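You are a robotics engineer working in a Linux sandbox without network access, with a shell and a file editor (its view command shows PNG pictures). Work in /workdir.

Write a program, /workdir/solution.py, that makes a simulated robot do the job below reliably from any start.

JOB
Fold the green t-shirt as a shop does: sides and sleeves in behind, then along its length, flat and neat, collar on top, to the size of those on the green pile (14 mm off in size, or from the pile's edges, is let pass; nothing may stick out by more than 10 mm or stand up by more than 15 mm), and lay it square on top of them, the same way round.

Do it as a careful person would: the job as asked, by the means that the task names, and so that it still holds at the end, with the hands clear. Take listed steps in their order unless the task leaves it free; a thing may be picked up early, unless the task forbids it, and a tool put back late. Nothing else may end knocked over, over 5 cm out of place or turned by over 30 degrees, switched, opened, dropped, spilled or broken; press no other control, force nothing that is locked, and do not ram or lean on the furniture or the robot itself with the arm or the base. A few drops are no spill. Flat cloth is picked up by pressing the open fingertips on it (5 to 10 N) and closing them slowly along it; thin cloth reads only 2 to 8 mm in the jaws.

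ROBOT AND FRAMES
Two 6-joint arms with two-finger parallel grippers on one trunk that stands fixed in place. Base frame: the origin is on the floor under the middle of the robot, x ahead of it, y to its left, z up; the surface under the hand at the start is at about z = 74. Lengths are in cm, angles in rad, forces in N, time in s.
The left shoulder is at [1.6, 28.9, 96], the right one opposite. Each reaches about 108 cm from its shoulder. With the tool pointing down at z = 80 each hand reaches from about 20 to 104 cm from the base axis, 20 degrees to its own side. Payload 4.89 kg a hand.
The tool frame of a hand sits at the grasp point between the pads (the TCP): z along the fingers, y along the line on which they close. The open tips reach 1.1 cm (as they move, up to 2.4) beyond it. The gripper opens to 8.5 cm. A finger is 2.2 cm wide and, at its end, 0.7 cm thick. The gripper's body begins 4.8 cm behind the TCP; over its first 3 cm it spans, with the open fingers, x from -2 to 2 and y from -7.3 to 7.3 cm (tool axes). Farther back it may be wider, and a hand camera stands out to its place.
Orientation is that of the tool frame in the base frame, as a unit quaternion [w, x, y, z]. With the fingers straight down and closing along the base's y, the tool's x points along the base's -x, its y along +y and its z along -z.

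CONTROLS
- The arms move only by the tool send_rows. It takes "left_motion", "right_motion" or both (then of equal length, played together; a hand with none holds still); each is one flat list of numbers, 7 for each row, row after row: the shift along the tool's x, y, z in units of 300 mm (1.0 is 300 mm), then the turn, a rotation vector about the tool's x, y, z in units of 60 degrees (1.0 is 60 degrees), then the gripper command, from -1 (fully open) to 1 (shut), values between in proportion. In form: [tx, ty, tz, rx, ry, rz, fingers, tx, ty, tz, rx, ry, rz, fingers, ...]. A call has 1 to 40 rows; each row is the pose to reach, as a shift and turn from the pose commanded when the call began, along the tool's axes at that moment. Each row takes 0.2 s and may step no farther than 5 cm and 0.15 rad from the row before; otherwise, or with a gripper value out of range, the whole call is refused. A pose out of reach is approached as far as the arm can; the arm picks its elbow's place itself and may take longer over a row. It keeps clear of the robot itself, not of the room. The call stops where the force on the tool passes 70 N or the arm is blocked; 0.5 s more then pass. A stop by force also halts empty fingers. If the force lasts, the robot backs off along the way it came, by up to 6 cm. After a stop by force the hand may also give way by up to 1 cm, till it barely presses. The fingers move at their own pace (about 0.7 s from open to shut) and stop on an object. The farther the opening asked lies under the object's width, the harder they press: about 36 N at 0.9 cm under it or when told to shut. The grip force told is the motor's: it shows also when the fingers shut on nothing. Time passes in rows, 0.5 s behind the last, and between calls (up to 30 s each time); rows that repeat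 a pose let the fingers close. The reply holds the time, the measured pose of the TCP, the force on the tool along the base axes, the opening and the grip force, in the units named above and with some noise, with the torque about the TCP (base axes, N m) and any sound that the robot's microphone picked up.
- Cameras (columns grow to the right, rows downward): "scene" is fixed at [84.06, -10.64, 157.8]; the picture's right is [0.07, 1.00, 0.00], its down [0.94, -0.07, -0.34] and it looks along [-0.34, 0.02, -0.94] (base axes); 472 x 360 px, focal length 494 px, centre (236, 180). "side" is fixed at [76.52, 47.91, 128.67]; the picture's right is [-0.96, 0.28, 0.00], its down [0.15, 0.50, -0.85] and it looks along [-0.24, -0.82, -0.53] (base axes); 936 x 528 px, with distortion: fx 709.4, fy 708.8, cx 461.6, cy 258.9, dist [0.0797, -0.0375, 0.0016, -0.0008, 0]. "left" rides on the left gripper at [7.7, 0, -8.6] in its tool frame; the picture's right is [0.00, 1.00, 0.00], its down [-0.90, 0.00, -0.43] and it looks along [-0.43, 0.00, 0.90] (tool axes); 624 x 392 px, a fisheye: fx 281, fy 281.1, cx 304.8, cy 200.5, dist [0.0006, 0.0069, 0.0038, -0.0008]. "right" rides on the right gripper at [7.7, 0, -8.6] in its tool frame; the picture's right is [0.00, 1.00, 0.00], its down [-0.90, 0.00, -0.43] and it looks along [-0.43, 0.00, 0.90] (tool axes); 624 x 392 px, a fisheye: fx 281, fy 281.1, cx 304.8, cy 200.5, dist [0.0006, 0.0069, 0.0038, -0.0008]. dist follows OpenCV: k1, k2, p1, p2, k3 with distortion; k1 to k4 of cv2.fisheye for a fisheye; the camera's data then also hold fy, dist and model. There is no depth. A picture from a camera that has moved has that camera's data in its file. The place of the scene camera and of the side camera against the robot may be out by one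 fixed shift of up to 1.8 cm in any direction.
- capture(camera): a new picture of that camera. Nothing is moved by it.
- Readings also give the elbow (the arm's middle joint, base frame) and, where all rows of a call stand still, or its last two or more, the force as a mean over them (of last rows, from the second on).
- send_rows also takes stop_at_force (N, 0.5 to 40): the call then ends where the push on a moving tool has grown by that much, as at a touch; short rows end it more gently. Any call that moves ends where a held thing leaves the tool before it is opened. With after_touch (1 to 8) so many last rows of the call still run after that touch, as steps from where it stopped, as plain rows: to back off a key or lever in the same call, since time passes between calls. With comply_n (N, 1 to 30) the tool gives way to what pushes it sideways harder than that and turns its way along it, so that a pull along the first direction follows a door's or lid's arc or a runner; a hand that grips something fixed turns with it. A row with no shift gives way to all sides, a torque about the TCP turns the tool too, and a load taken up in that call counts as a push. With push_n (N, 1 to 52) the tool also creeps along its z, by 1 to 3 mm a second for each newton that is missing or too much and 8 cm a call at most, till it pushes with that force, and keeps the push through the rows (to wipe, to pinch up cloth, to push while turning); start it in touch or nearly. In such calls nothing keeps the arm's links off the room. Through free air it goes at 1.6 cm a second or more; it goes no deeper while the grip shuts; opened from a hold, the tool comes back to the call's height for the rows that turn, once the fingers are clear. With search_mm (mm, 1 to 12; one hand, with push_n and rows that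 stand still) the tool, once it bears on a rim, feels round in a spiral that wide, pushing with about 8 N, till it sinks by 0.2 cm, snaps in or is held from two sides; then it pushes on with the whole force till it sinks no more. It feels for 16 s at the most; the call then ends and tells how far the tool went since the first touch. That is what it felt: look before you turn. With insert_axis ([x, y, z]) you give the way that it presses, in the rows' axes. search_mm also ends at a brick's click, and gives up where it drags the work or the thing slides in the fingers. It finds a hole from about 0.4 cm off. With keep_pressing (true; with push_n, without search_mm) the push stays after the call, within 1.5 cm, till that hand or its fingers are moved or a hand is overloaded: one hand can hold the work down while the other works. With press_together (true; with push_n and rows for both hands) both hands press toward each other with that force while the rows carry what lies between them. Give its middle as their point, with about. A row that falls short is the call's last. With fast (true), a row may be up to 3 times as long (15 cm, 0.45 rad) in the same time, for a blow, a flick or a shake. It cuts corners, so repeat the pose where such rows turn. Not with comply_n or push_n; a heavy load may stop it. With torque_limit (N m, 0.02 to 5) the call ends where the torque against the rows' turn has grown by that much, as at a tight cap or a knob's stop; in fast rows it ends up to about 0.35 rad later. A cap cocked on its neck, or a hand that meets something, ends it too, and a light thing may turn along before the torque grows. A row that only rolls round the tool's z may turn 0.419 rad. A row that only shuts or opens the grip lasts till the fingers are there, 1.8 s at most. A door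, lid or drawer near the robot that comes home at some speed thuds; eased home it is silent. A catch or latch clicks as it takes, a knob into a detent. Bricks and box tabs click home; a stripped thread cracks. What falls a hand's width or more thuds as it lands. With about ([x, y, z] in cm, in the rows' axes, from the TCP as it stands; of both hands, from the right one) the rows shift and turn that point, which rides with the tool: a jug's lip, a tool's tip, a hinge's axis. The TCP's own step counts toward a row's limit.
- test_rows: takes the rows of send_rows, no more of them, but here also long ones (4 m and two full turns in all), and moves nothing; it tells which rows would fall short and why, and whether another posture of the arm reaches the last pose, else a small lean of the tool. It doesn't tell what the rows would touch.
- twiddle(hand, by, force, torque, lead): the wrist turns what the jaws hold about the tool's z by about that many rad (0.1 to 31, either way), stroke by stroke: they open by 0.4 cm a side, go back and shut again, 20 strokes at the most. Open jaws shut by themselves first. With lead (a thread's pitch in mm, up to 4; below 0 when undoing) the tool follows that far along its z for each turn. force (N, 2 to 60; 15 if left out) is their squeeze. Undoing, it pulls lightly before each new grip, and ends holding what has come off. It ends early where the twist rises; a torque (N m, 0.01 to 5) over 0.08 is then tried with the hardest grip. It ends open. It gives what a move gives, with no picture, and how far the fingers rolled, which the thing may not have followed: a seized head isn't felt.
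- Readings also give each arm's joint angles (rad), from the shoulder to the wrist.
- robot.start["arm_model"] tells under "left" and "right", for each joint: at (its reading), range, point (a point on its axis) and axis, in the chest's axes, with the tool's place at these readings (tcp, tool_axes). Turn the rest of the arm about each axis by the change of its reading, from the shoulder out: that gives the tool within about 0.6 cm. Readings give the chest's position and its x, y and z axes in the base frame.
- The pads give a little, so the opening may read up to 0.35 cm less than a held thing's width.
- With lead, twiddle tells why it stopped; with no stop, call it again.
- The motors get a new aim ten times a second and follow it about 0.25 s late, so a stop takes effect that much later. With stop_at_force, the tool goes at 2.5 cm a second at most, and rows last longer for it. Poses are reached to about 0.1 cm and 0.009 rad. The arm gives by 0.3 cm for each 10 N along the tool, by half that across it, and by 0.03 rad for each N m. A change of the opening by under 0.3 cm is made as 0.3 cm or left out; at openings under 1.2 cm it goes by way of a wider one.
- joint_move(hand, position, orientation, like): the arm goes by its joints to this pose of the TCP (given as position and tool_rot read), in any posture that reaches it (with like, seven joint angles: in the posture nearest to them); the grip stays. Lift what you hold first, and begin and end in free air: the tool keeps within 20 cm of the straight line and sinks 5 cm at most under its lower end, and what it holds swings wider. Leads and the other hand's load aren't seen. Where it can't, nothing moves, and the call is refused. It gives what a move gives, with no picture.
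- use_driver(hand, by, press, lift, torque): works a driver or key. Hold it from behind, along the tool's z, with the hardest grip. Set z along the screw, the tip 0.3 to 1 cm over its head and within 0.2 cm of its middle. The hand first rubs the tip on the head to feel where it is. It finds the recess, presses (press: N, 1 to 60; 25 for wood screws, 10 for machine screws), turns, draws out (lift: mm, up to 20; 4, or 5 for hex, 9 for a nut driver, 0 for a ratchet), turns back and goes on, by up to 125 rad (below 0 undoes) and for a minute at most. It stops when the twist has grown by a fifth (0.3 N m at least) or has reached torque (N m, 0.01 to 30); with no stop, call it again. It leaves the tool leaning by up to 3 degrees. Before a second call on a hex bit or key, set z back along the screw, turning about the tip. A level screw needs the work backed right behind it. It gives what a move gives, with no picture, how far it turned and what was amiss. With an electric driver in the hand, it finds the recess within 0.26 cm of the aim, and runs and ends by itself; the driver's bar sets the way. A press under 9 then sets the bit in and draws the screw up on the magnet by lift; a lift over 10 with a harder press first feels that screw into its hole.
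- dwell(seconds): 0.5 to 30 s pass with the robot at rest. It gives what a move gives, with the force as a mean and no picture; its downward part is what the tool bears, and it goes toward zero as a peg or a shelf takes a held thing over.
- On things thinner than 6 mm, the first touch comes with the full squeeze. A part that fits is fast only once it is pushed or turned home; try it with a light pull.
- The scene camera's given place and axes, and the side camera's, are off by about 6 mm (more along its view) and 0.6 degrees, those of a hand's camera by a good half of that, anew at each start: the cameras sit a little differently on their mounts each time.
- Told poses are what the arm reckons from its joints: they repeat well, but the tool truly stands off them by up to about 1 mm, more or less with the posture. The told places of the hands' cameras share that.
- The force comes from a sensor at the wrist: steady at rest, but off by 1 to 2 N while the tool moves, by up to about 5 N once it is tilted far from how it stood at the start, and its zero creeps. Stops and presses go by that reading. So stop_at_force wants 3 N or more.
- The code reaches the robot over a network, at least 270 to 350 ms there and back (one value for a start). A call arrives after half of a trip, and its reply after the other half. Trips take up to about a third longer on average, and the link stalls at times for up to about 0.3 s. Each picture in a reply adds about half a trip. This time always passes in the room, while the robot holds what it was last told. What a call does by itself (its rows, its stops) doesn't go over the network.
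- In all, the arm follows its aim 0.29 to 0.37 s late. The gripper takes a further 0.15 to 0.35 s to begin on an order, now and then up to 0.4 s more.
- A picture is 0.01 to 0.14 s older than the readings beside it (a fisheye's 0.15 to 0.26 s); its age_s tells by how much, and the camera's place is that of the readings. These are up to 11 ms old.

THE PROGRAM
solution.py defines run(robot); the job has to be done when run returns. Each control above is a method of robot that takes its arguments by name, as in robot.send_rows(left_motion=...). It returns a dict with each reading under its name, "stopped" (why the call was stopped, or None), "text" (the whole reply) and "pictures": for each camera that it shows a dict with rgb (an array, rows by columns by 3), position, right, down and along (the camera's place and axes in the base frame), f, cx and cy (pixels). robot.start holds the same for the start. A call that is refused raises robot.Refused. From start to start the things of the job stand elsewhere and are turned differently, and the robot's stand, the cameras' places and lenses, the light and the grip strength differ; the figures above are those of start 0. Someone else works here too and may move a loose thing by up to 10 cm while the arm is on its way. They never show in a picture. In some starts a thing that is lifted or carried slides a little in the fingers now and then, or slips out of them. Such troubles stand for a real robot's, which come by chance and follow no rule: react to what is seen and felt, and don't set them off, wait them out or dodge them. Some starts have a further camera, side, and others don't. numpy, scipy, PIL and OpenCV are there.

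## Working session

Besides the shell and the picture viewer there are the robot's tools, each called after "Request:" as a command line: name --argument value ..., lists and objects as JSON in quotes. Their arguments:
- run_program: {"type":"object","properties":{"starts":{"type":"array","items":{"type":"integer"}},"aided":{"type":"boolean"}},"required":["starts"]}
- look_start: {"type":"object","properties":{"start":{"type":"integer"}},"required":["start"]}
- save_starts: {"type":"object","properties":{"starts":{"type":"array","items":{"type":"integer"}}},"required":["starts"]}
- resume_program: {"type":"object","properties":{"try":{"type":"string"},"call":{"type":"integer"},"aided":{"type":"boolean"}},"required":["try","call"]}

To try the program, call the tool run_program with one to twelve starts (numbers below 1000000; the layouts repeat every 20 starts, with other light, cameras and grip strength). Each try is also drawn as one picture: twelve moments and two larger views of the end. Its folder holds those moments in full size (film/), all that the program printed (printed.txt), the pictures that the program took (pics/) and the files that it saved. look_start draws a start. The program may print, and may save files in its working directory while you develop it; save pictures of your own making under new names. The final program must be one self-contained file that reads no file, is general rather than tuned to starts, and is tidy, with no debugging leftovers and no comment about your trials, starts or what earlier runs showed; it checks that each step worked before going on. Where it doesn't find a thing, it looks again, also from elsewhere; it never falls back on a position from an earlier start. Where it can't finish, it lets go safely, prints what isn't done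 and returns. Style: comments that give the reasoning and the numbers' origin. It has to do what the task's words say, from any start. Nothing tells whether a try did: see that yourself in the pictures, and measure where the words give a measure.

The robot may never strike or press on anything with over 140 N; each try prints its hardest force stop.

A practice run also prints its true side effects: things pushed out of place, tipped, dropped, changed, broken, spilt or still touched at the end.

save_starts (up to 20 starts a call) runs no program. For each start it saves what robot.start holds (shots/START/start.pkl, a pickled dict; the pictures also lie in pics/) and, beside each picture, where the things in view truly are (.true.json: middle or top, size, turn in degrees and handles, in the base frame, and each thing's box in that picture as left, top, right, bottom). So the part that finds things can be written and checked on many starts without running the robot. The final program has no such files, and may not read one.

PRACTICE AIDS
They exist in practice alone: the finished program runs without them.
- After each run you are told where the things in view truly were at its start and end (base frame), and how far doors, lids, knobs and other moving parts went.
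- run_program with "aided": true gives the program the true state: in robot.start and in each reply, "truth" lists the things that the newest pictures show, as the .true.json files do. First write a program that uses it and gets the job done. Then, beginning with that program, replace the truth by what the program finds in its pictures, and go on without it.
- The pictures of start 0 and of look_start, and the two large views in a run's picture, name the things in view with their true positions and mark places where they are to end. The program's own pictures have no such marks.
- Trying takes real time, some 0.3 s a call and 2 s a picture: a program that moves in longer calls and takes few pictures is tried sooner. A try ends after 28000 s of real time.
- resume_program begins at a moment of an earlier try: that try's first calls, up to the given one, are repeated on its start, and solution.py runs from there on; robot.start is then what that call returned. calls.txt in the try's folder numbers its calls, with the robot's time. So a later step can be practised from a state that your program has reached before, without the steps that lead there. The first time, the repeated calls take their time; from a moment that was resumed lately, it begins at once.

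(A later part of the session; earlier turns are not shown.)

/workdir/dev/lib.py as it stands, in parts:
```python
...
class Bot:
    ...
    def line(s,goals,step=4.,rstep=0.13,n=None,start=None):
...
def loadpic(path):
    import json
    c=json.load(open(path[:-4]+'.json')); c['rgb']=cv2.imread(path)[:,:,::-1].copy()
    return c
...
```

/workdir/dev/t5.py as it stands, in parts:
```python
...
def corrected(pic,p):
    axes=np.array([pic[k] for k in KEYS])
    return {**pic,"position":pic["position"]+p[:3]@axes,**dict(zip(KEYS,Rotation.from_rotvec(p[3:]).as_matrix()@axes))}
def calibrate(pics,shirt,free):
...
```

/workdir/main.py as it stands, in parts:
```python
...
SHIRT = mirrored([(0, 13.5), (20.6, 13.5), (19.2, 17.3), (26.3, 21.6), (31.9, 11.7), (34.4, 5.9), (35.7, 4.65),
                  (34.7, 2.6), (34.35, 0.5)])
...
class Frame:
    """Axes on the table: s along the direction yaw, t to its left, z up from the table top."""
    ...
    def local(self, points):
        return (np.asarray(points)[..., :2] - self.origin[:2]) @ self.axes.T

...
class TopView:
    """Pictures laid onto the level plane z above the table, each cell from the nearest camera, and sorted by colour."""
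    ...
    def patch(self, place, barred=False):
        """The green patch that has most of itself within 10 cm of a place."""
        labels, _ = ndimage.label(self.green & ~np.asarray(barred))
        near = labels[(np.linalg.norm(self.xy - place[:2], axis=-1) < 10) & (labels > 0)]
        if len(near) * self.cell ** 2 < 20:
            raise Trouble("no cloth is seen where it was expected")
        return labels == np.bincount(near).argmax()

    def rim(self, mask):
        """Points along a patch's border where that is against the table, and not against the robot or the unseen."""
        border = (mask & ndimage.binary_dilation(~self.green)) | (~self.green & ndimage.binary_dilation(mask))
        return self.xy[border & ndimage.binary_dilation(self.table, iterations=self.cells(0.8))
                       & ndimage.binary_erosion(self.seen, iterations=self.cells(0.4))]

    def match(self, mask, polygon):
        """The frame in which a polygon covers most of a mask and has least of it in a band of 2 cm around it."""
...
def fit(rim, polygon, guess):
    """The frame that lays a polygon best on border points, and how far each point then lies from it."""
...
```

```bash
cd /workdir; cat dev/t5.py; echo ------; cat dev/t6.py; echo ------; cat dev/mk.sh; echo -----; cat dev/tail_truth.py; echo -----; cat dev/tail_x.py; echo ----; cat dev/tail_e.py; echo ----; cat dev/lib.py; ls dev runs | head -150
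```

```text
import sys,glob,json,time; sys.path.insert(0,'.'); sys.path.insert(0,'dev')
import main as M, numpy as np, cv2
from main import *
from lib import loadpic
KEYS=("right","down","along")
def corrected(pic,p):
    axes=np.array([pic[k] for k in KEYS])
    return {**pic,"position":pic["position"]+p[:3]@axes,**dict(zip(KEYS,Rotation.from_rotvec(p[3:]).as_matrix()@axes))}
def calibrate(pics,shirt,free):
    rays=[]
    for pic in pics:
        view=TopView([pic],shirt(18,0),(26,28),0.2,0.125)
        rim=view.rim(ndimage.binary_dilation(view.green&view.within(shirt,SHIRT,2)))
        rim=rim[(np.linalg.norm(rim-pic["position"][:2],axis=1)<0.9*(pic["position"][2]-TABLE))][::4]
        rays.append((np.c_[rim,np.full(len(rim),TABLE+0.2)]-pic["position"])@np.array([pic[k] for k in KEYS]).T)
    tree=cKDTree(dense(SHIRT,0.03))
    def gaps(p):
        out=[p[:3]/0.3*0.3,p[3:6]/0.006*0.3,[p[9]*(3 if free else 1e4)]]
        for pic,ray in zip(pics,rays):
            c=corrected(pic,p[:6]); d=ray@np.array([c[k] for k in KEYS])
            P=c["position"]+d*((TABLE+0.2-c["position"][2])/d[:,2:])
            out.append(tree.query(Frame(*p[6:9]).local(P)*(1+p[9]))[0])
        return np.concatenate(out)
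    r=least_squares(gaps,np.r_[np.zeros(6),shirt.origin[:2],shirt.yaw,0],loss="soft_l1",f_scale=0.3,x_scale=[1,1,1,.02,.02,.02,1,1,.05,.03],max_nfev=60)
    return r.x,np.median(r.fun),[len(x) for x in rays]
if __name__=="__main__":
  for D in sorted(glob.glob('runs/047*')):
    fs=sorted(glob.glob(D+'/pics/*right.png'))[1:]
    if len(fs)<7: continue
    pics=[{**loadpic(f),'jaw':8.5} for f in fs]
    for c in pics: c['position']=np.array(c['position'])
    st=int(D.split('start')[1])%20
    T=[t for t in json.load(open(glob.glob(f'shots/{st}/pics/000_scene.true.json')[0]))['things'] if t['name']=='green t-shirt'][0]
    P=np.array(T['own_corners']+[T['neck']])
    v=TopView(pics[:2],(60,-5),(42,58),0.3,0.25); sh,_=fit(v.rim(v.green),SHIRT,v.match(v.green,SHIRT))
    def check(c,tag):
        v=TopView([c],sh(18,0),(26,28),0.2,0.1); m=ndimage.binary_dilation(v.patch(sh(18,0))&v.within(sh,SHIRT,2)); fr,g=fit(v.rim(m),SHIRT,sh); k=Cloth(v,m,fr)
        L=fr.local(P); print('  ',tag,'t off %.2f s off %.2f yaw %.2f'%(L[:,1].mean(),L[:,0].mean(),np.degrees(np.arctan2(L[4,1]-L[:2,1].mean(),34))),'size %.2f %.2f'%(k.edge(1,1,3,16)-k.edge(1,-1,3,16),np.mean([k.reaches(0,1,a,a+4).max() for a in(-6.5,2.5)])-k.edge(0,-1,-8,8)))
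    print(D); check(pics[6],'raw ')
    for free in (0,1):
        t0=time.time(); x,med,n=calibrate(pics[:4],sh,free); print('  ',np.round(x[:3],2),np.round(np.degrees(x[3:6]),2),'scale %.3f med %.2f'%(x[9],med),n,'%.1fs'%(time.time()-t0)); check(corrected(pics[6],x[:6]),'free' if free else 'fix ')
------
from t5 import *
rows=[[],[]]
for D in sorted(glob.glob('runs/047*')):
    fs=sorted(glob.glob(D+'/pics/*right.png'))[1:]
    if len(fs)<7: continue
    pics=[{**loadpic(f),'jaw':8.5} for f in fs]
    for c in pics: c['position']=np.array(c['position'])
    st=int(D.split('start')[1])%20
    T=sorted([t for t in json.load(open(f'shots/{st}/pics/000_scene.true.json'))['things']+json.load(open(f'shots/{st}/pics/000_right.true.json'))['things'] if t['name'].startswith('folded')],key=lambda t:-t['centre'][2])
    tf=Frame(*T[0]['centre'][:2],np.radians(T[0]['yaw']+90))
    v=TopView(pics[:2],(60,-5),(42,58),0.3,0.25); sh,_=fit(v.rim(v.green),SHIRT,v.match(v.green,SHIRT))
    x=calibrate(pics[:4],sh,0)[0]
    for i,c in enumerate(pics[4:6]):
        c=corrected(c,x[:6]); v=TopView([c],tf.origin,(24,24),3.2); m=ndimage.binary_dilation(v.patch(tf.origin))
        tem=fit(v.rim(m),FOLDED,tf)[0]
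        k=Cloth(v,m,tf); pr=tf.local(v.xy[v.print&m])
        print(st,i,'templ',np.round(tf.local(tem.origin),2),'%.1f'%np.degrees(wrap(tem.yaw-tf.yaw)),'edges L %.2f R %.2f fold %.2f neck %.2f'%(k.edge(1,1,-4,4),k.edge(1,-1,-4,4),k.edge(0,-1,-4,4),k.edge(0,1,-2,2)),'print',pr.mean(0).round(2),'low',np.round(tf.local(np.array(T[-1]['centre'])),1))
        g=np.linspace(11,-11,360); S,Tt=np.meshgrid(g,g,indexing='ij'); W=np.dstack([tf.world(np.dstack([S,Tt])),np.full(S.shape,TABLE+3.2)])
        u,vv,_=project(c,W); im=cv2.remap(c['rgb'],u,vv,cv2.INTER_CUBIC); im=(255*(im/255)**0.6).astype(np.uint8)
        px=lambda p:np.round((11-np.array(p)[:,::-1])*360/22).astype(np.int32)
        cv2.polylines(im,[px([(8.9,8.15),(8.9,-8.15),(-8.9,-8.15),(-8.9,8.15)])],True,(255,0,0)); cv2.polylines(im,[px(FOLDED)],True,(255,255,0)); rows[i].append(im)
cv2.imwrite('dev/s.png',np.vstack([np.hstack(r) for r in rows])[:,:,::-1])
------
#!/bin/bash
# mk.sh tail...: solution.py = main.py + dev tails
cd /workdir; cat main.py > solution.py; for t in "$@"; do cat dev/tail_$t.py >> solution.py; done
-----


# ---- dev tail
def _picture(self, hand):
    r = self.robot.capture(camera=hand)
    self.truth = r.get("truth", [])
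    return {**r["pictures"][hand], "jaw": self.opening(hand)}
Arms.picture = _picture
def _wrap(f):
    def g(arms, *a, **k):
        out = f(arms, *a, **k)
        for t in arms.truth:
            if t["name"] == "green t-shirt": print("    top %.2f" % (t["top_z"] - TABLE), *[np.round(out.frame.local(np.array(c)), 1).tolist() for c in t["own_corners"][2:]], flush=True)
        try: arms.robot.capture(camera="side")
        except Exception: pass
        return out
    return g
see_packet = _wrap(see_packet); see_shirt = _wrap(see_shirt)
-----

# ---- dev helpers
def tips(arms, tag=""):
    r = arms.robot.capture(camera="scene")
    for t in r.get("truth", []):
        if t["name"] == "green t-shirt":
            c = t["own_corners"]; print("   ", tag, "tips", c[2], c[3], "hem", c[0], c[1], "top %.2f" % (t["top_z"] - TABLE), flush=True); break
def slab(arms, tag=""):
    r = arms.robot.capture(camera="right"); seen = set()
    for t in r.get("truth", []):
        if t["name"].startswith("folded") and t["centre"][2] > 76 and not seen: seen.add(1); print("   ", tag, "slab", t["centre"], t.get("yaw_deg", t.get("yaw")), arms.reply["right_wrist_force"], flush=True)
def side(arms):
    try: arms.robot.capture(camera="side")
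    except Exception: pass
def graze(arms, x, y, yaw, hand="right", dist=22, z=1.6):
    R = tool(yaw, -unit(yaw), 48); p = np.array([x, y, TABLE + z]) - unit(yaw) * (dist - 12)
    o = HANDS[hand == "left"]
    arms.travel({o: resting(o), hand: (p + 10 * UP, R, 8.5)}); arms.move({hand: (p, R, 8.5)}, {hand: (p, R, 8.5), "rows": 2}); arms.picture(hand); arms.move({hand: (p + 10 * UP, R, 8.5)})
----

def run(robot):
    arms = Arms(robot)
    shirt, pile, others = survey(arms)
    m = shirt(18, 0); x = min(m[0], 68)
    for yaw in (-np.pi / 2, np.pi / 2):
        look_from(arms, np.array([x, m[1], TABLE + 32]) - 9 * unit(yaw), tool(yaw))
    look_down(arms, pile.origin, 3.2); look_down(arms, pile.origin, 3.2 - 11)
    look_wide(arms, m)
----
import numpy as np, cv2, time
from scipy.spatial.transform import Rotation as Rot, Slerp
HANDS=('left','right')
DOWN=np.diag([-1.,1.,-1.])
def Rz(a): return Rot.from_euler('z',a).as_matrix()
def rotv(axis,a):
    axis=np.asarray(axis,float); return Rot.from_rotvec(axis/np.linalg.norm(axis)*a).as_matrix()
def q2R(q): return Rot.from_quat([q[1],q[2],q[3],q[0]]).as_matrix()
def R2q(R):
    x,y,z,w=Rot.from_matrix(R).as_quat(); return [w,x,y,z]
def gcmd(w): return float(np.clip(1-2*w/8.5,-1,1))
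def project(c,P):
    P=np.asarray(P,float); d=P-np.asarray(c['position'])
    x=d@np.asarray(c['right']); y=d@np.asarray(c['down']); z=d@np.asarray(c['along'])
    f=c['f']; fy=c.get('fy',f)
    if c.get('model')=='fisheye':
        r=np.hypot(x,y)+1e-9; t=np.arctan2(r,z); k=c['dist']
        td=t*(1+k[0]*t**2+k[1]*t**4+k[2]*t**6+k[3]*t**8)
        u=x/r*td; v=y/r*td
    else:
        u=x/z; v=y/z
        if c.get('dist') is not None:
            k1,k2,p1,p2,k3=c['dist']; r2=u*u+v*v; s=1+k1*r2+k2*r2**2+k3*r2**3
            u,v=u*s+2*p1*u*v+p2*(r2+2*u*u), v*s+p1*(r2+2*v*v)+2*p2*u*v
    return np.stack([c['cx']+f*u,c['cy']+fy*v],-1)
def ortho(c,z,x0,x1,y0,y1,res=0.1):
    xs=np.arange(x1,x0,-res); ys=np.arange(y1,y0,-res)
    X,Y=np.meshgrid(xs,ys,indexing='ij')
    uv=project(c,np.stack([X,Y,np.full_like(X,z)],-1)).astype(np.float32)
    return cv2.remap(np.ascontiguousarray(c['rgb']),uv[...,0],uv[...,1],cv2.INTER_CUBIC)
class Bot:
    def __init__(s,robot):
        s.r=robot; s.p={}; s.R={}; s.g={}; s.last=robot.start; s.sync(robot.start); s.n=0
        for h in HANDS: s.g[h]=robot.start[h+'_width'] if robot.start[h+'_finger_force']<5 else 0
    def sync(s,rep,hands=HANDS):
        for h in hands:
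            s.p[h]=np.array(rep[h+'_position'],float); s.R[h]=q2R(rep[h+'_tool_rot'])
    def rows(s,h,path):
        out=[]
        for p,R,g in path:
            out+=list(s.R[h].T@(p-s.p[h])/30)+list(Rot.from_matrix(s.R[h].T@R).as_rotvec()/(np.pi/3))+[gcmd(g)]
        return [float(v) for v in out]
    def play(s,paths,resync=False,**kw):
        n=len(next(iter(paths.values())))
        for i in range(0,n,40):
            a={h+'_motion':s.rows(h,P[i:i+40]) for h,P in paths.items()}
            t=time.time()
            rep=s.r.send_rows(**a,**kw); s.last=rep; s.n+=1
            for h,P in paths.items():
                s.p[h],s.R[h],s.g[h]=P[i:i+40][-1]
            s.log(rep,paths,time.time()-t)
            if rep['stopped'] or resync:
                s.sync(rep,paths)
                if rep['stopped']: break
        return rep
    def log(s,rep,hands,dt=0):
        print(f"[{rep['time_s']:.1f}|{dt:.1f}]",*[f"{h[0]} p{rep[h+'_position']} cmd{np.round(s.p[h],2)} F{rep[h+'_wrist_force']} w{rep[h+'_width']} gf{rep[h+'_finger_force']}" for h in hands],rep['stopped'] or '',flush=True)
    def line(s,goals,step=4.,rstep=0.13,n=None,start=None):
        G={}
        m=1
        for h,(p,R,g) in goals.items():
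            p0,R0,g0=start[h] if start else (s.p[h],s.R[h],s.g[h])
            p=p0 if p is None else np.asarray(p,float); R=R0 if R is None else R; g=g0 if g is None else g
            rv=Rot.from_matrix(R0.T@R).as_rotvec()
            G[h]=(p0,R0,g0,p,rv,g)
            m=max(m,int(np.ceil(np.linalg.norm(p-p0)/step)),int(np.ceil(np.linalg.norm(rv)/rstep)))
        m=max(m,n or 1)
        return {h:[(p0+(p-p0)*t,R0@Rot.from_rotvec(rv*t).as_matrix(),g0+(g-g0)*t) for t in np.arange(1,m+1)/m] for h,(p0,R0,g0,p,rv,g) in G.items()}
    def go(s,step=4.,n=None,rstep=0.13,kw={},resync=False,**goals):
        return s.play(s.line(goals,step,rstep,n),resync=resync,**kw)
    def cap(s,cam):
        rep=s.r.capture(camera=cam); s.last=rep
        return rep['pictures'][cam]
def loadpic(path):
    import json
    c=json.load(open(path[:-4]+'.json')); c['rgb']=cv2.imread(path)[:,:,::-1].copy()
    return c
def ortho2(c,z,o,yaw,ha,hb,res=0.1):
    "picture up = direction yaw; returns image, centre o"
    a=np.arange(ha,-ha,-res); bb=np.arange(hb,-hb,-res)
    A,B=np.meshgrid(a,bb,indexing='ij')
    X=o[0]+A*np.cos(yaw)-B*np.sin(yaw); Y=o[1]+A*np.sin(yaw)+B*np.cos(yaw)
    uv=project(c,np.stack([X,Y,np.full_like(X,z)],-1)).astype(np.float32)
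    return cv2.remap(np.ascontiguousarray(c['rgb']),uv[...,0],uv[...,1],cv2.INTER_CUBIC)
def grid(im,ha,hb,res,step=5):
    im=im.copy()
    for a in np.arange(-50,51,step):
        r=int(round((ha-a)/res)); c=int(round((hb-a)/res))
        ov=im.copy()
        cv2.line(ov,(0,r),(im.shape[1],r),(255,255,0),1); cv2.line(ov,(c,0),(c,im.shape[0]),(255,255,0),1)
        im=cv2.addWeighted(ov,0.35,im,0.65,0)
        cv2.putText(im,str(a),(2,r-2),0,0.4,(255,0,0),1); cv2.putText(im,str(a),(c+2,12),0,0.4,(255,0,0),1)
    return im
TIP=2.38
TZ=74.05
def u2(a): return np.array([np.cos(a),np.sin(a),0.])
UP=np.array([0,0,1.])
def ori(yaw,lean=None,ang=0):
    "yaw: turn about the vertical from DOWN (0: closes along y, camera toward robot); hand body leans toward horizontal direction lean by ang deg"
    R=Rz(yaw)@DOWN
    if lean is not None and ang: R=rotv(np.cross(UP,lean),np.radians(ang))@R
    return R
def tcp(tip,R): return np.asarray(tip,float)-TIP*R[:,2]
def tipof(b,h): return b.p[h]+TIP*b.R[h][:,2]
def shirt_frame(sh):
    oc=np.array(sh['own_corners']); o=(oc[0]+oc[1])/2; d=np.array(sh['neck'])-o
    return o,np.arctan2(d[1],d[0])
def F(o,yaw): return lambda s,t,z=0: np.array([o[0],o[1],TZ])+s*u2(yaw)+t*u2(yaw+np.pi/2)+z*UP
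def through(b,ways,step=2.,rstep=0.12):
    "ways: list of {hand:(tip,R,g)}"
    cur={h:(b.p[h],b.R[h],b.g[h]) for h in ways[0]}; out={h:[] for h in ways[0]}
    for w in ways:
        w=dict(w); st=w.pop('step',step); n=w.pop('n',None)
        seg=b.line({h:(tcp(t,R),R,g) for h,(t,R,g) in w.items()},st,rstep,n,cur)
        for h in seg: out[h]+=seg[h]; cur[h]=seg[h][-1]
    return out
def move(b,ways,step=2.,rstep=0.12,resync=False,**kw):
    ways=[dict(w) for w in ways]
    hs=[h for h in ways[0] if h in HANDS]
    cur={h:(b.p[h],b.R[h],b.g[h]) for h in hs}; out={h:[] for h in hs}
    for w in ways:
        st=w.pop('step',step); n=w.pop('n',None)
        seg=b.line({h:(tcp(t,R),R,g) for h,(t,R,g) in w.items()},st,rstep,n,cur)
        for h in seg: out[h]+=seg[h]; cur[h]=seg[h][-1]
    return b.play(out,resync=resync,**kw)
def truth(rep):
    T={}
    for t in rep.get('truth',[]): T.setdefault(t['name'],t)
    return T
def look(b,h,x,y,z=104,yaw=0,name=None):
    R=ori(yaw,u2(yaw),25)
    b.go(**{h:(np.array([x,y,z]),R,8.5)},step=4.5,rstep=0.145)
    return b.cap(h)
def settle(b,hs=HANDS):
    b.sync(b.last,hs)
def pinch(b,spec,W=3.0,force=7,shift=1.0,n=6,hover=7):
    "spec: hand:(inner finger point, outward dir, R)"
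    c={h:p+d*W/2 for h,(p,d,R) in spec.items()}
    move(b,[{h:(c[h]+UP*hover,spec[h][2],W) for h in spec},{h:(c[h]+UP*0.7,spec[h][2],W) for h in spec}],step=4.5,rstep=0.145)
    b.go(**{h:(None,None,W) for h in spec},n=7,kw=dict(push_n=force),resync=True)
    b.go(**{h:(b.p[h]-spec[h][1]*(W/2-0.15)*shift,None,0) for h in spec},n=n,kw=dict(push_n=force),resync=True)
    for h in spec: b.p[h]=b.p[h]-UP*0.35
def park(b):
    b.go(left=([50,40,105],DOWN,8.5),right=([50,-30,105],DOWN,8.5),step=4.5,rstep=0.145,resync=True)
dev:
__pycache__
both.sh
crop.py
dry.py
end.sh
fake.py
g.py
kin.py
last.sh
lib.py
m_right.png
m_scene.png
m_side.png
mk.sh
mont.py
o1.py
obs.py
ov.py
prof.py
s.png
s1.png
sheet.py
t1.py
t2.py
t3.py
t4.py
t5.py
t6.py
tail_e.py
tail_truth.py
tail_x.py
tr.py
tv.sh
views.py
x.py
zs.py

runs:
002_start2
003_start10
004_start10
005_start10
006_start10
007_start10
008_start10
009_start10
010_start10
011_start10
012_start10
013_start10
014_start10
015_start10
016_start10
018_start0
018_start16
018_start23
018_start7
019_start10
020_start10
021_start10
022_start10
023_start10
024_start10
025_start10
026_start10
027_start10
028_start10
029_start10
030_start10
031_start10
032_start10
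033_start10
034_start10
035_start10
036_start10
037_start10
038_start10
039_start10
040_start10
041_start10
042_start20
042_start43
042_start67
043_start43
044_start67
045_start67
046_start20
046_start29
046_start34
046_start36
046_start43
046_start67
047_start20
047_start29
047_start34
047_start36
047_start43
047_start45
```

```bash
cd /workdir; cat dev/views.py; cat dev/tr.py; cat dev/zs.py; cat dev/ov.py; cat dev/end.sh; cat dev/prof.py; cat dev/dry.py; cat dev/fake.py | head -80; ls runs/046_start43 runs/046_start43/pics | head -100
```

```text
# views.py run-prefix [px]: for each start of a run a row of the measuring top views (wide and straight down)
import sys,glob,os; sys.path.insert(0,'dev'); sys.path.insert(0,'.')
from lib import *
px=int(sys.argv[2]) if len(sys.argv)>2 else 260; rows=[]; pick=sys.argv[3].split(',') if len(sys.argv)>3 else None
for D in sorted(glob.glob('runs/'+sys.argv[1]+'*')):
    ims=[]
    for f in sorted(glob.glob(D+'/pics/*right.png'))[1:]:
        c=loadpic(f); p=np.array(c['position']); al=c['along'][2]
        if p[2]<93 or f.split('/')[-1][:3]=='000': continue
        if al<-0.995: o,h,z=p[:2],13,p[2]-33
        elif abs(p[2]-119.05)<0.5: o,h,z=p[:2]+[11.25,0],25,74.4
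        else: continue
        im=ortho2(c,z,o,0,h,h,2*h/px)[:px,:px]; im=np.clip(im*(200/np.percentile(im[...,1],90)),0,255); im=(255*(im/255)**0.8).astype(np.uint8)
        cv2.putText(im,D.split('start')[1]+'/'+f.split('/')[-1][:3],(2,12),0,0.45,(0,0,255),1); ims.append(im)
    ims=ims[2:]
    if pick: ims=[ims[int(i)] for i in pick if -len(ims)<=int(i)<len(ims)]
    rows.append(ims)
n=max(map(len,rows))
cv2.imwrite('dev/s.png',np.vstack([np.hstack(r+[np.zeros((px,px,3),np.uint8)]*(n-len(r))) for r in rows])[:,:,::-1])
# tr.py n x y: last n side views + last two straight-down views of the last run
import subprocess,cv2,numpy as np,glob,sys,os
sys.path.insert(0,'dev')
from lib import loadpic
r=lambda c:(subprocess.run(c,shell=True),cv2.imread('dev/s.png'))[1]
D=sorted(glob.glob('runs/'+os.environ.get('R','')+'*'))[-1]+'/pics/'; n=int(sys.argv[1]); x,y=sys.argv[2:4]
sd=[f.split('/')[-1] for f in sorted(glob.glob(D+'*side.png'))]; rt=[f for f in sorted(glob.glob(D+'*right.png')) if loadpic(f)['along'][2]<-0.99]
a=[cv2.resize(r(f'python3 dev/zs.py 1 400 14 {f} {x},{float(y)+2},80.5'),(400,400)) for f in sd[-n:]]
a+=[cv2.resize(r(f'python3 dev/ov.py {x} {y} 13 79.5 {f}'),(400,400)) for f in rt[-2:]]
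while len(a)%4: a.append(a[0]*0)
cv2.imwrite('dev/s.png',np.vstack([np.hstack(a[i:i+4]) for i in range(0,len(a),4)]))
import sys,glob; sys.path.insert(0,'dev')
from lib import *
# zs.py cols size half regex x,y,z [x,y,z ...] : upright virtual views of the last run's pictures that match (points are used in turn, the last one repeats)
import re,os
cols=int(sys.argv[1]); S=int(sys.argv[2]); half=float(sys.argv[3])
R=sorted(glob.glob('runs/'+os.environ.get('R','')+'*'))[-1]
fs=[f for f in sorted(glob.glob(R+'/pics/*.png')) if re.search(sys.argv[4],os.path.basename(f))]
pts=sys.argv[5:]; ims=[]
for i,f in enumerate(fs):
    P=np.array(list(map(float,pts[min(i,len(pts)-1)].split(','))))
    c=loadpic(f); d=P-np.array(c['position']); d/=np.linalg.norm(d)
    up=UP if abs(d[2])<0.93 else u2(0)
    r_=np.cross(d,up); r_/=np.linalg.norm(r_); dn=np.cross(d,r_)
    g=np.linspace(-half,half,S); V,U=np.meshgrid(g,g,indexing='ij')
    uv=project(c,P+U[...,None]*r_+V[...,None]*dn).astype(np.float32)
    im=cv2.remap(c['rgb'],uv[...,0],uv[...,1],cv2.INTER_CUBIC)
    im=(255*(im/255)**0.6).astype(np.uint8); cv2.putText(im,f.split('/')[-1],(4,14),0,0.45,(255,255,0)); ims.append(im)
while len(ims)%cols: ims.append(ims[0]*0)
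cv2.imwrite('dev/s.png',np.vstack([np.hstack(ims[i:i+cols]) for i in range(0,len(ims),cols)])[:,:,::-1])
import sys; sys.path.insert(0,'dev')
from lib import *
# ov.py x y half z files...
x,y,h,z=map(float,sys.argv[1:5]); fs=sys.argv[5:]
n=len(fs); cols=min(n,3); px={1:600,2:520}.get(n,520)
res=2*h/px
ims=[]
for f in fs:
    im=ortho2(loadpic(f),z,[x,y],0,h,h,res)[:px,:px]
    g=im[...,1].astype(float); im=np.clip(im*(190/np.percentile(g,90)),0,255).astype(np.uint8)
    im=grid(im,h,h,res,5 if h>14 else 2); cv2.putText(im,'/'.join(f.split('/')[1::2]),(30,px-8),0,0.5,(0,0,255),1); ims.append(im)
while len(ims)%cols: ims.append(ims[0]*0)
cv2.imwrite('dev/s.png',np.vstack([np.hstack(ims[i:i+cols]) for i in range(0,len(ims),cols)])[:,:,::-1])
#!/bin/bash
# end.sh x y: top view + side view + profiles of the last run
cd /workdir; D=$(ls -d runs/${R}* | tail -1)
python3 - $D $1 $2 <<'P'
import sys,glob,subprocess,cv2,numpy as np
sys.path.insert(0,'dev')
from lib import *
D,x,y=sys.argv[1:4]
fs=sorted(glob.glob(D+'/pics/*.png')); hand=[f for f in fs if 'left' in f or 'right' in f]
low=[f for f in hand if loadpic(f)['position'][2]<79][-2:]; top=[f for f in hand if loadpic(f)['along'][2]<-0.85][-1]
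r=lambda c:(subprocess.run(c,shell=True),cv2.imread('dev/s.png'))[1]
a=[cv2.resize(r(f'python3 dev/ov.py {x} {y} 13 75.5 {top}'),(420,420))]
sd=[f for f in fs if 'side' in f]
if sd: a.append(r(f'python3 dev/zs.py 1 420 11 {sd[-1].split("/")[-1]} {x},{y},76'))
if low: p=r(f'python3 dev/prof.py {x} {y} 74.05 '+' '.join(low)); a.append(cv2.resize(p,(630,420)))
cv2.imwrite('dev/s.png',np.hstack(a))
P
import sys,glob; sys.path.insert(0,'dev')
from lib import *
# prof.py x y z0 files : vertical plane through (x,y), facing the camera, with a cm grid
P=np.array(list(map(float,sys.argv[1:4]))); ims=[]
for f in sys.argv[4:]:
    c=loadpic(f); d=P-np.array(c['position']); d[2]=0; D=np.linalg.norm(d); d/=D; r=np.cross(d,UP)
    U,V=np.meshgrid(np.linspace(-15,15,1050),np.linspace(6,-4,350))
    uv=project(c,P+U[...,None]*r+V[...,None]*UP).astype(np.float32)
    im=cv2.remap(c['rgb'],uv[...,0],uv[...,1],cv2.INTER_CUBIC); im=(255*(im/255)**0.6).astype(np.uint8)
    for z in range(0,5): y=int((6-z)*35); im[y,::4]=(255,255,0); cv2.putText(im,str(z),(2,y),0,0.45,(255,0,0))
    cv2.putText(im,f.split('/')[-1]+' d%.0f h%.1f'%(D,c['position'][2]-P[2]),(24,14),0,0.45,(255,255,0)); ims.append(im)
cv2.imwrite('dev/s.png',np.vstack(ims)[:,:,::-1])
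import sys; sys.path.insert(0,'/workdir/dev'); sys.path.insert(0,'/workdir')
from fake import *
import solution,time; t=time.process_time(); solution.run(Fake()); print(time.process_time()-t)
# a robot without a world: follows rows by IK and reports clearances
import sys,pickle; sys.path.insert(0,'/workdir')
from core import *
import core
class Fake:
    class Refused(Exception): pass
    def __init__(s,start=10,quiet=False):
        s.start=pickle.load(open(f'/workdir/shots/{start}/start.pkl','rb')); s.quiet=quiet
        s.M={h:ArmModel(s.start['arm_model'][h],np.array([0,0,96.])) for h in HANDS}
        s.q={h:s.M[h].home.copy() for h in HANDS}; s.pose={h:s.M[h].forward(s.q[h])[:2] for h in HANDS}; s.jaw={h:8.5 for h in HANDS}; s.t=0; s.hist=[]
        s.start.update(s.reply())
    def reply(s):
        r={'stopped':None,'text':'','time_s':s.t}
        for h in HANDS:
            p,R=s.pose[h]; x,y,z,w=Rotation.from_matrix(R).as_quat()
            q=list(s.q[h]); q.insert(2,0.)
            r.update({h+'_position':list(p-TIP*R[:,2]),h+'_tool_rot':[w,x,y,z],h+'_width':max(0.3,s.jaw[h]),h+'_wrist_force':[0,0,0],h+'_finger_force':0,h+'_joint angles':q})
        return r
    def send_rows(s,**k):
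        rows={h:np.reshape(k[h+'_motion'],(-1,7)) for h in HANDS if h+'_motion' in k}; p0=dict(s.pose); st=[]
        for i in range(len(next(iter(rows.values())))):
            e=0
            for h,r in rows.items():
                p,R=p0[h]; R1=R@Rotation.from_rotvec(r[i,3:6]*np.pi/3).as_matrix(); p1=p-TIP*R[:,2]+R@r[i,:3]*30+TIP*R1[:,2]
                s.pose[h]=(p1,R1); s.jaw[h]=(1-r[i,6])*4.25; s.q[h],err=s.M[h].solve(p1,R1,s.q[h]); e=max(e,err)
            B={h:s.M[h].balls(s.q[h],s.jaw[h]) for h in HANDS}; A=np.vstack(list(B.values())); big=A[A[:,3]>2]
            st.append([clearance(*B.values()),(big[:,2]-big[:,3]).min()-TABLE,(A[A[:,0]>15,1]-A[A[:,0]>15,3]).min(),e,max(s.q[h][2] for h in HANDS),min(s.q[h][2] for h in HANDS)]); s.t+=.2
        st=np.array(st); s.hist.append(st)
        if not s.quiet: print(f"rows {len(st):2d} arms {st[:,0].min():5.1f}@{st[:,0].argmin()} end {st[-1,0]:5.1f} table {st[:,1].min():4.1f} ymin {st[:,2].min():5.1f} ikerr {st[:,3].max():.1f} elbow {st[:,5].min():.2f}..{st[:,4].max():.2f}")
        return s.reply()
    def capture(s,**k): return {'pictures':{k['camera']:{}}}
runs/046_start43:
calls.txt
film
film.png
pics
printed.txt
solution.py

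runs/046_start43/pics:
000_left.json
000_left.png
000_right.json
000_right.png
000_scene.json
000_scene.png
000_side.json
000_side.png
003_right.json
003_right.png
007_right.json
007_right.png
011_right.json
011_right.png
012_side.json
012_side.png
016_left.json
016_left.png
017_right.json
017_right.png
030_right.json
030_right.png
031_side.json
031_side.png
042_right.json
042_right.png
043_side.json
043_side.png
054_right.json
054_right.png
055_side.json
055_side.png
059_left.json
059_left.png
060_right.json
060_right.png
072_right.json
072_right.png
073_side.json
073_side.png
077_right.json
077_right.png
078_left.json
078_left.png
090_right.json
090_right.png
091_side.json
091_side.png
095_right.json
095_right.png
```

```bash
cd /workdir; python3 dev/views.py 046 230 1,2,-9,-8,-7,-6,-5,-1; cat runs/046_start67/printed.txt | head -50
```

```text
7 {'gather': 2.4, 'brush': 0}
  shirt (50.83, 3.56, -7.8 deg) [0.11, 0.24, 0.38]
    top 0.85 [27.2, -20.5] [27.0, 21.3]
  shirt (72.06, -0.21, 179.3 deg) [0.38, 0.74, 0.97]
    top 1.75 [26.4, 19.8] [26.5, -20.4]
  short 1.14
  shirt (71.66, -0.34, 179.0 deg) [0.26, 0.56, 0.72]
    top 1.35 [26.3, 19.8] [26.5, -20.6]
  short 0.0
  shirt (71.80, -1.06, 178.3 deg) [0.17, 0.38, 0.57]
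    top 1.65 [25.8, -4.4] [26.9, -20.7]
  shirt (72.01, -1.31, 177.5 deg) [0.25, 0.53, 0.78]
    top 2.55 [25.9, -4.7] [26.4, 4.5]
  strip 0.38 35.37 0.03 [7.73, 7.81, 7.76, 7.7, 7.65, 7.6, 7.54, 7.24] [7.93, 7.96, 7.9, 7.83, 7.63, 7.43, 7.48, 7.16]
  packet (69.60, -1.45, 27.9 deg) size 15.6 17.5
    top 3.15 [0.1, 4.4] [1.6, -5.0]
  packet (69.52, -1.51, 27.5 deg) size 15.89 18.21
    top 2.45 [0.2, 4.4] [1.7, -4.9]
  packet (64.48, -40.38, 25.7 deg) size 15.73 17.07
    top 2.45 [21.5, 37.2] [23.2, 28.0]
  packet (54.44, -19.32, 25.5 deg) size 15.9 18.21
    top 2.55 [0.3, 4.3] [1.7, -4.9]
  staged [0.08, 0.34] -0.15
  held 0.72
  packet (64.72, -40.47, 26.1 deg) size 16.15 17.94
    top 6.45 [0.4, 3.9] [1.6, -5.4]
  laid [0.18, -0.18] 0.38
```

View /workdir/dev/s.png

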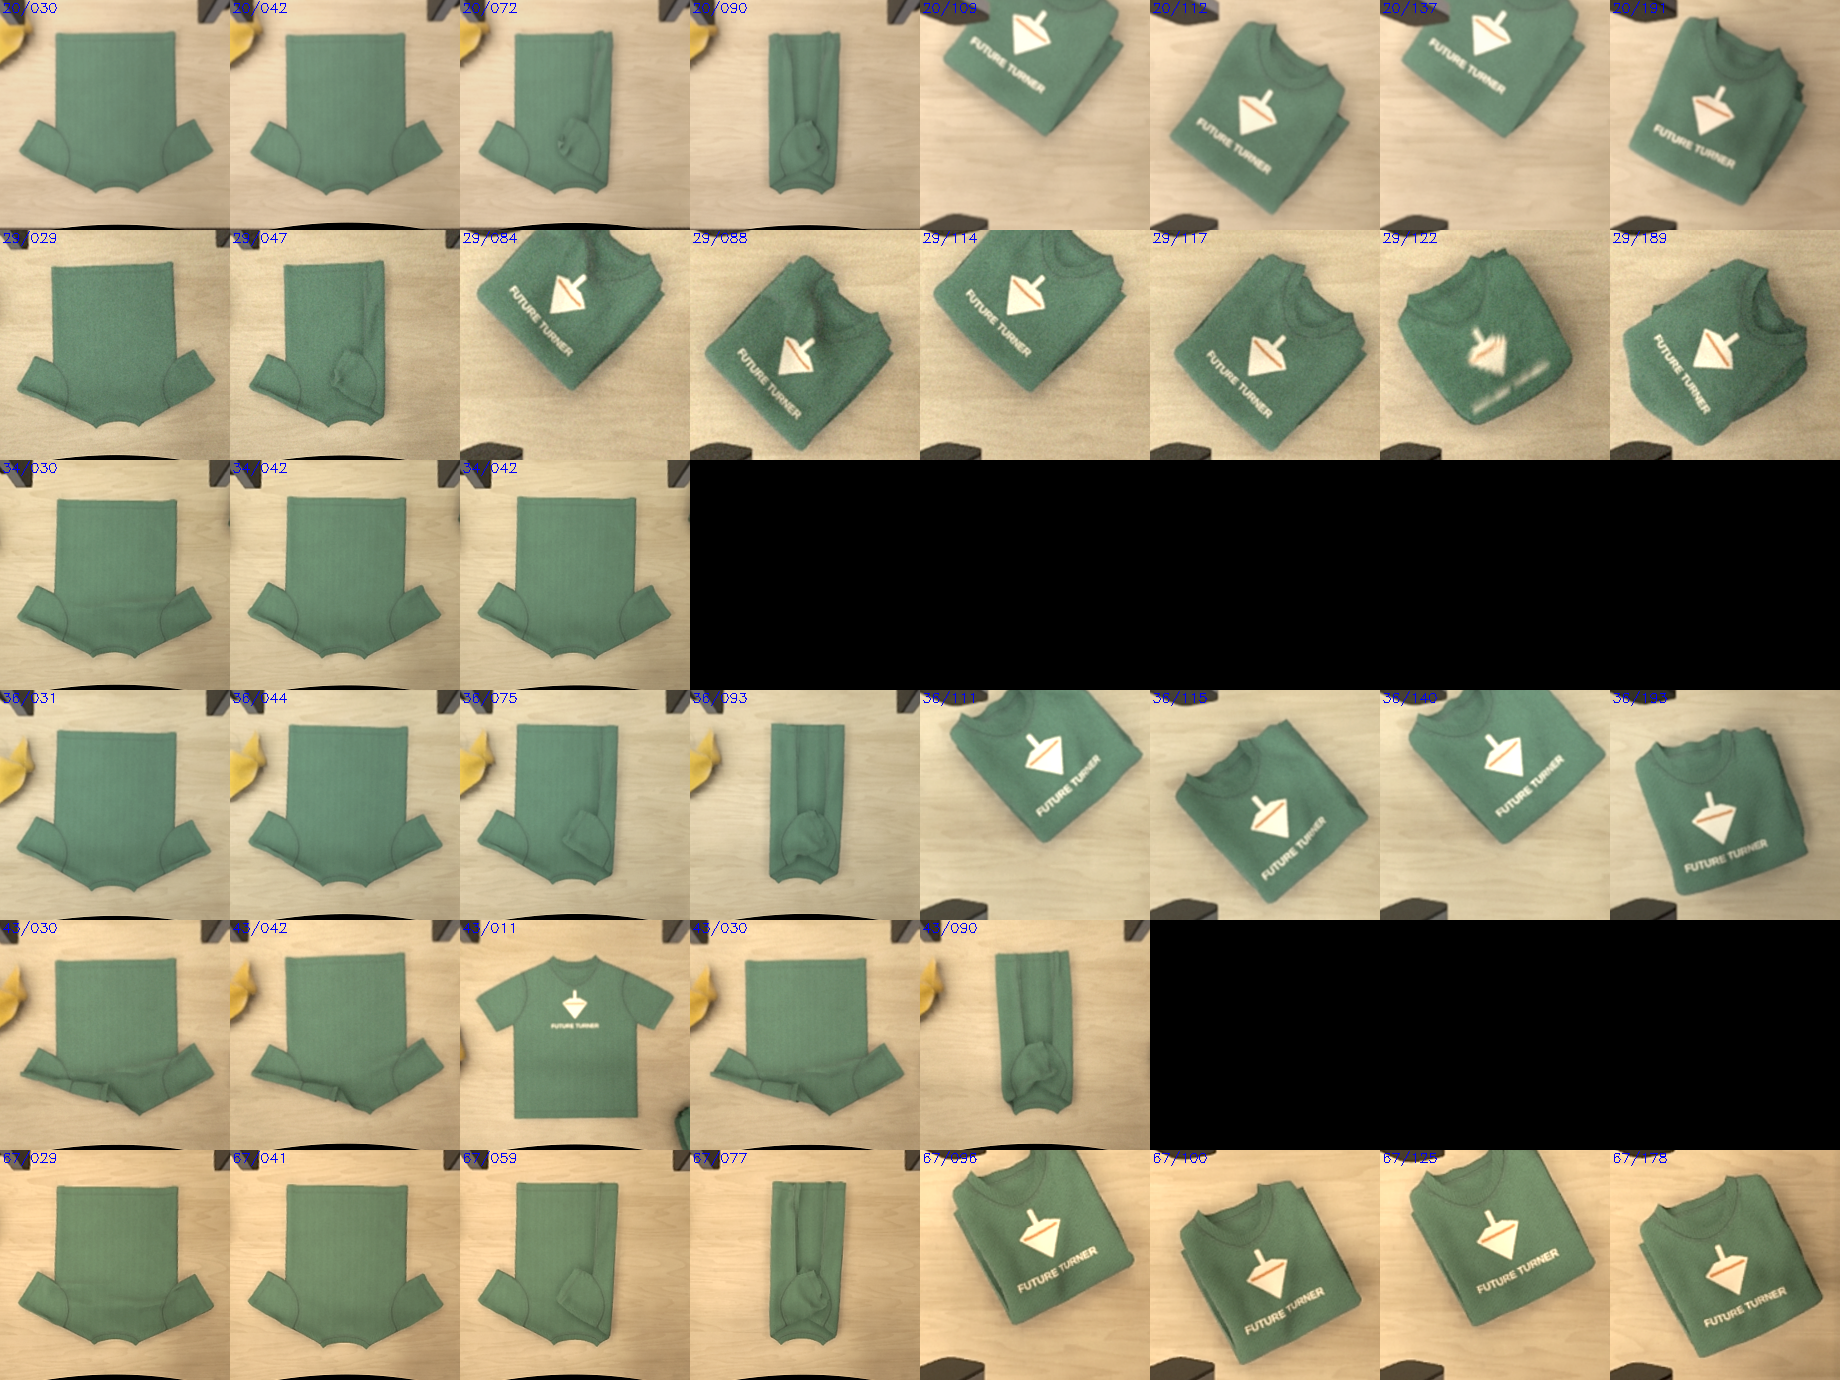

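```bash
cd /workdir; cat > dev/t7.py <<'E'
from t5 import *
import pickle
out=[]
for D in sorted(glob.glob('runs/047*')):
    fs=sorted(glob.glob(D+'/pics/*right.png'))[1:]
    if len(fs)<7: continue
    pics=[{**loadpic(f),'jaw':8.5} for f in fs]
    for c in pics: c['position']=np.array(c['position'])
    st=int(D.split('start')[1])%20
    T=sorted([t for t in json.load(open(f'shots/{st}/pics/000_scene.true.json'))['things']+json.load(open(f'shots/{st}/pics/000_right.true.json'))['things'] if t['name'].startswith('folded')],key=lambda t:-t['centre'][2])
    tf=Frame(*T[0]['centre'][:2],np.radians(T[0]['yaw']+90))
    print(st,[(t['centre'],t['yaw']) for t in (T[0],T[-1])])
    v=TopView(pics[:2],(60,-5),(42,58),0.3,0.25); sh,_=fit(v.rim(v.green),SHIRT,v.match(v.green,SHIRT))
    x=calibrate(pics[:4],sh,0)[0]
    c=corrected(pics[4],x[:6]); v=TopView([c],tf.origin,(24,24),3.2); m=ndimage.binary_dilation(v.patch(tf.origin))
    out.append((tf.local(v.rim(m)),tf.local(v.xy[v.print&m])))
pickle.dump(out,open('dev/pile.pkl','wb'))
im=np.full((880,880,3),255,np.uint8)
px=lambda p:np.round((11-np.array(p)[:,::-1])*40).astype(np.int32)
for k in range(-11,12):
    cv2.line(im,(0,440+40*k),(880,440+40*k),(220,220,220)); cv2.line(im,(440+40*k,0),(440+40*k,880),(220,220,220))
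for (r,p),col in zip(out,[(255,0,0),(0,160,0),(0,0,255),(200,0,200),(0,180,180),(0,0,0)]):
    for q in px(np.vstack([r,p[::3]])): cv2.circle(im,tuple(map(int,q)),1,col,-1)
cv2.imwrite('dev/s.png',im)
E
python3 dev/t7.py; python3 -c "
import json
T=json.load(open('/workdir/shots/3/pics/000_scene.true.json'))['things']
for t in T: print(t)"
```

```text
0 [([72.5, -46.5, 77.0], -114.0), ([72.2, -46.4, 75.0], -117.0)]
9 [([60.8, -38.2, 77.0], -58.0), ([60.2, -38.1, 75.0], -60.0)]
14 [([71.2, -33.3, 77.0], -111.0), ([70.9, -33.3, 75.0], -114.0)]
16 [([46.9, -41.6, 77.0], -72.0), ([46.5, -40.9, 75.0], -75.0)]
5 [([69.6, -34.6, 77.0], -69.0), ([69.2, -33.8, 75.0], -72.0)]
{'name': 'green t-shirt', 'centre': [67.7, 3.4, 74.2], 'corners': [[49.6, -10.3, 74.4], [76.7, -17.4, 74.3], [76.2, 24.4, 74.3], [49.3, 16.6, 74.2]], 'top_z': 74.9, 'own_corners': [[49.3, 16.6, 74.2], [49.6, -10.3, 74.4], [76.7, -17.4, 74.3], [76.2, 24.4, 74.3]], 'lies_open': 1.0, 'neck': [83.7, 3.6, 74.2], 'box': [125, 44, 335, 221]}
{'name': 'folded green t-shirt', 'centre': [45.8, -27.3, 77.0], 'size': [16.3, 17.8, 2.0], 'yaw': -73.0, 'tilt': 0, 'foot_top_z': [76.0, 78.0], 'box': [351, 179, 453, 275]}
{'name': 'folded green t-shirt', 'centre': [45.4, -26.5, 75.0], 'size': [16.3, 17.8, 2.0], 'yaw': -75.0, 'tilt': 0, 'foot_top_z': [73.8, 76.2], 'box': [348, 194, 445, 279]}
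{'name': 'duster', 'centre': [61.2, 38.0, 75.8], 'corners': [[59.0, 28.5, 77.0], [70.2, 29.5, 74.8], [62.1, 48.6, 74.2], [58.7, 49.2, 74.5]], 'top_z': 79.5, 'own_corners': [[58.7, 49.2, 74.5], [60.5, 39.5, 74.1], [70.2, 29.5, 74.8], [55.1, 40.9, 74.3]], 'lies_open': 0.25, 'box': [5, 121, 117, 201]}
```

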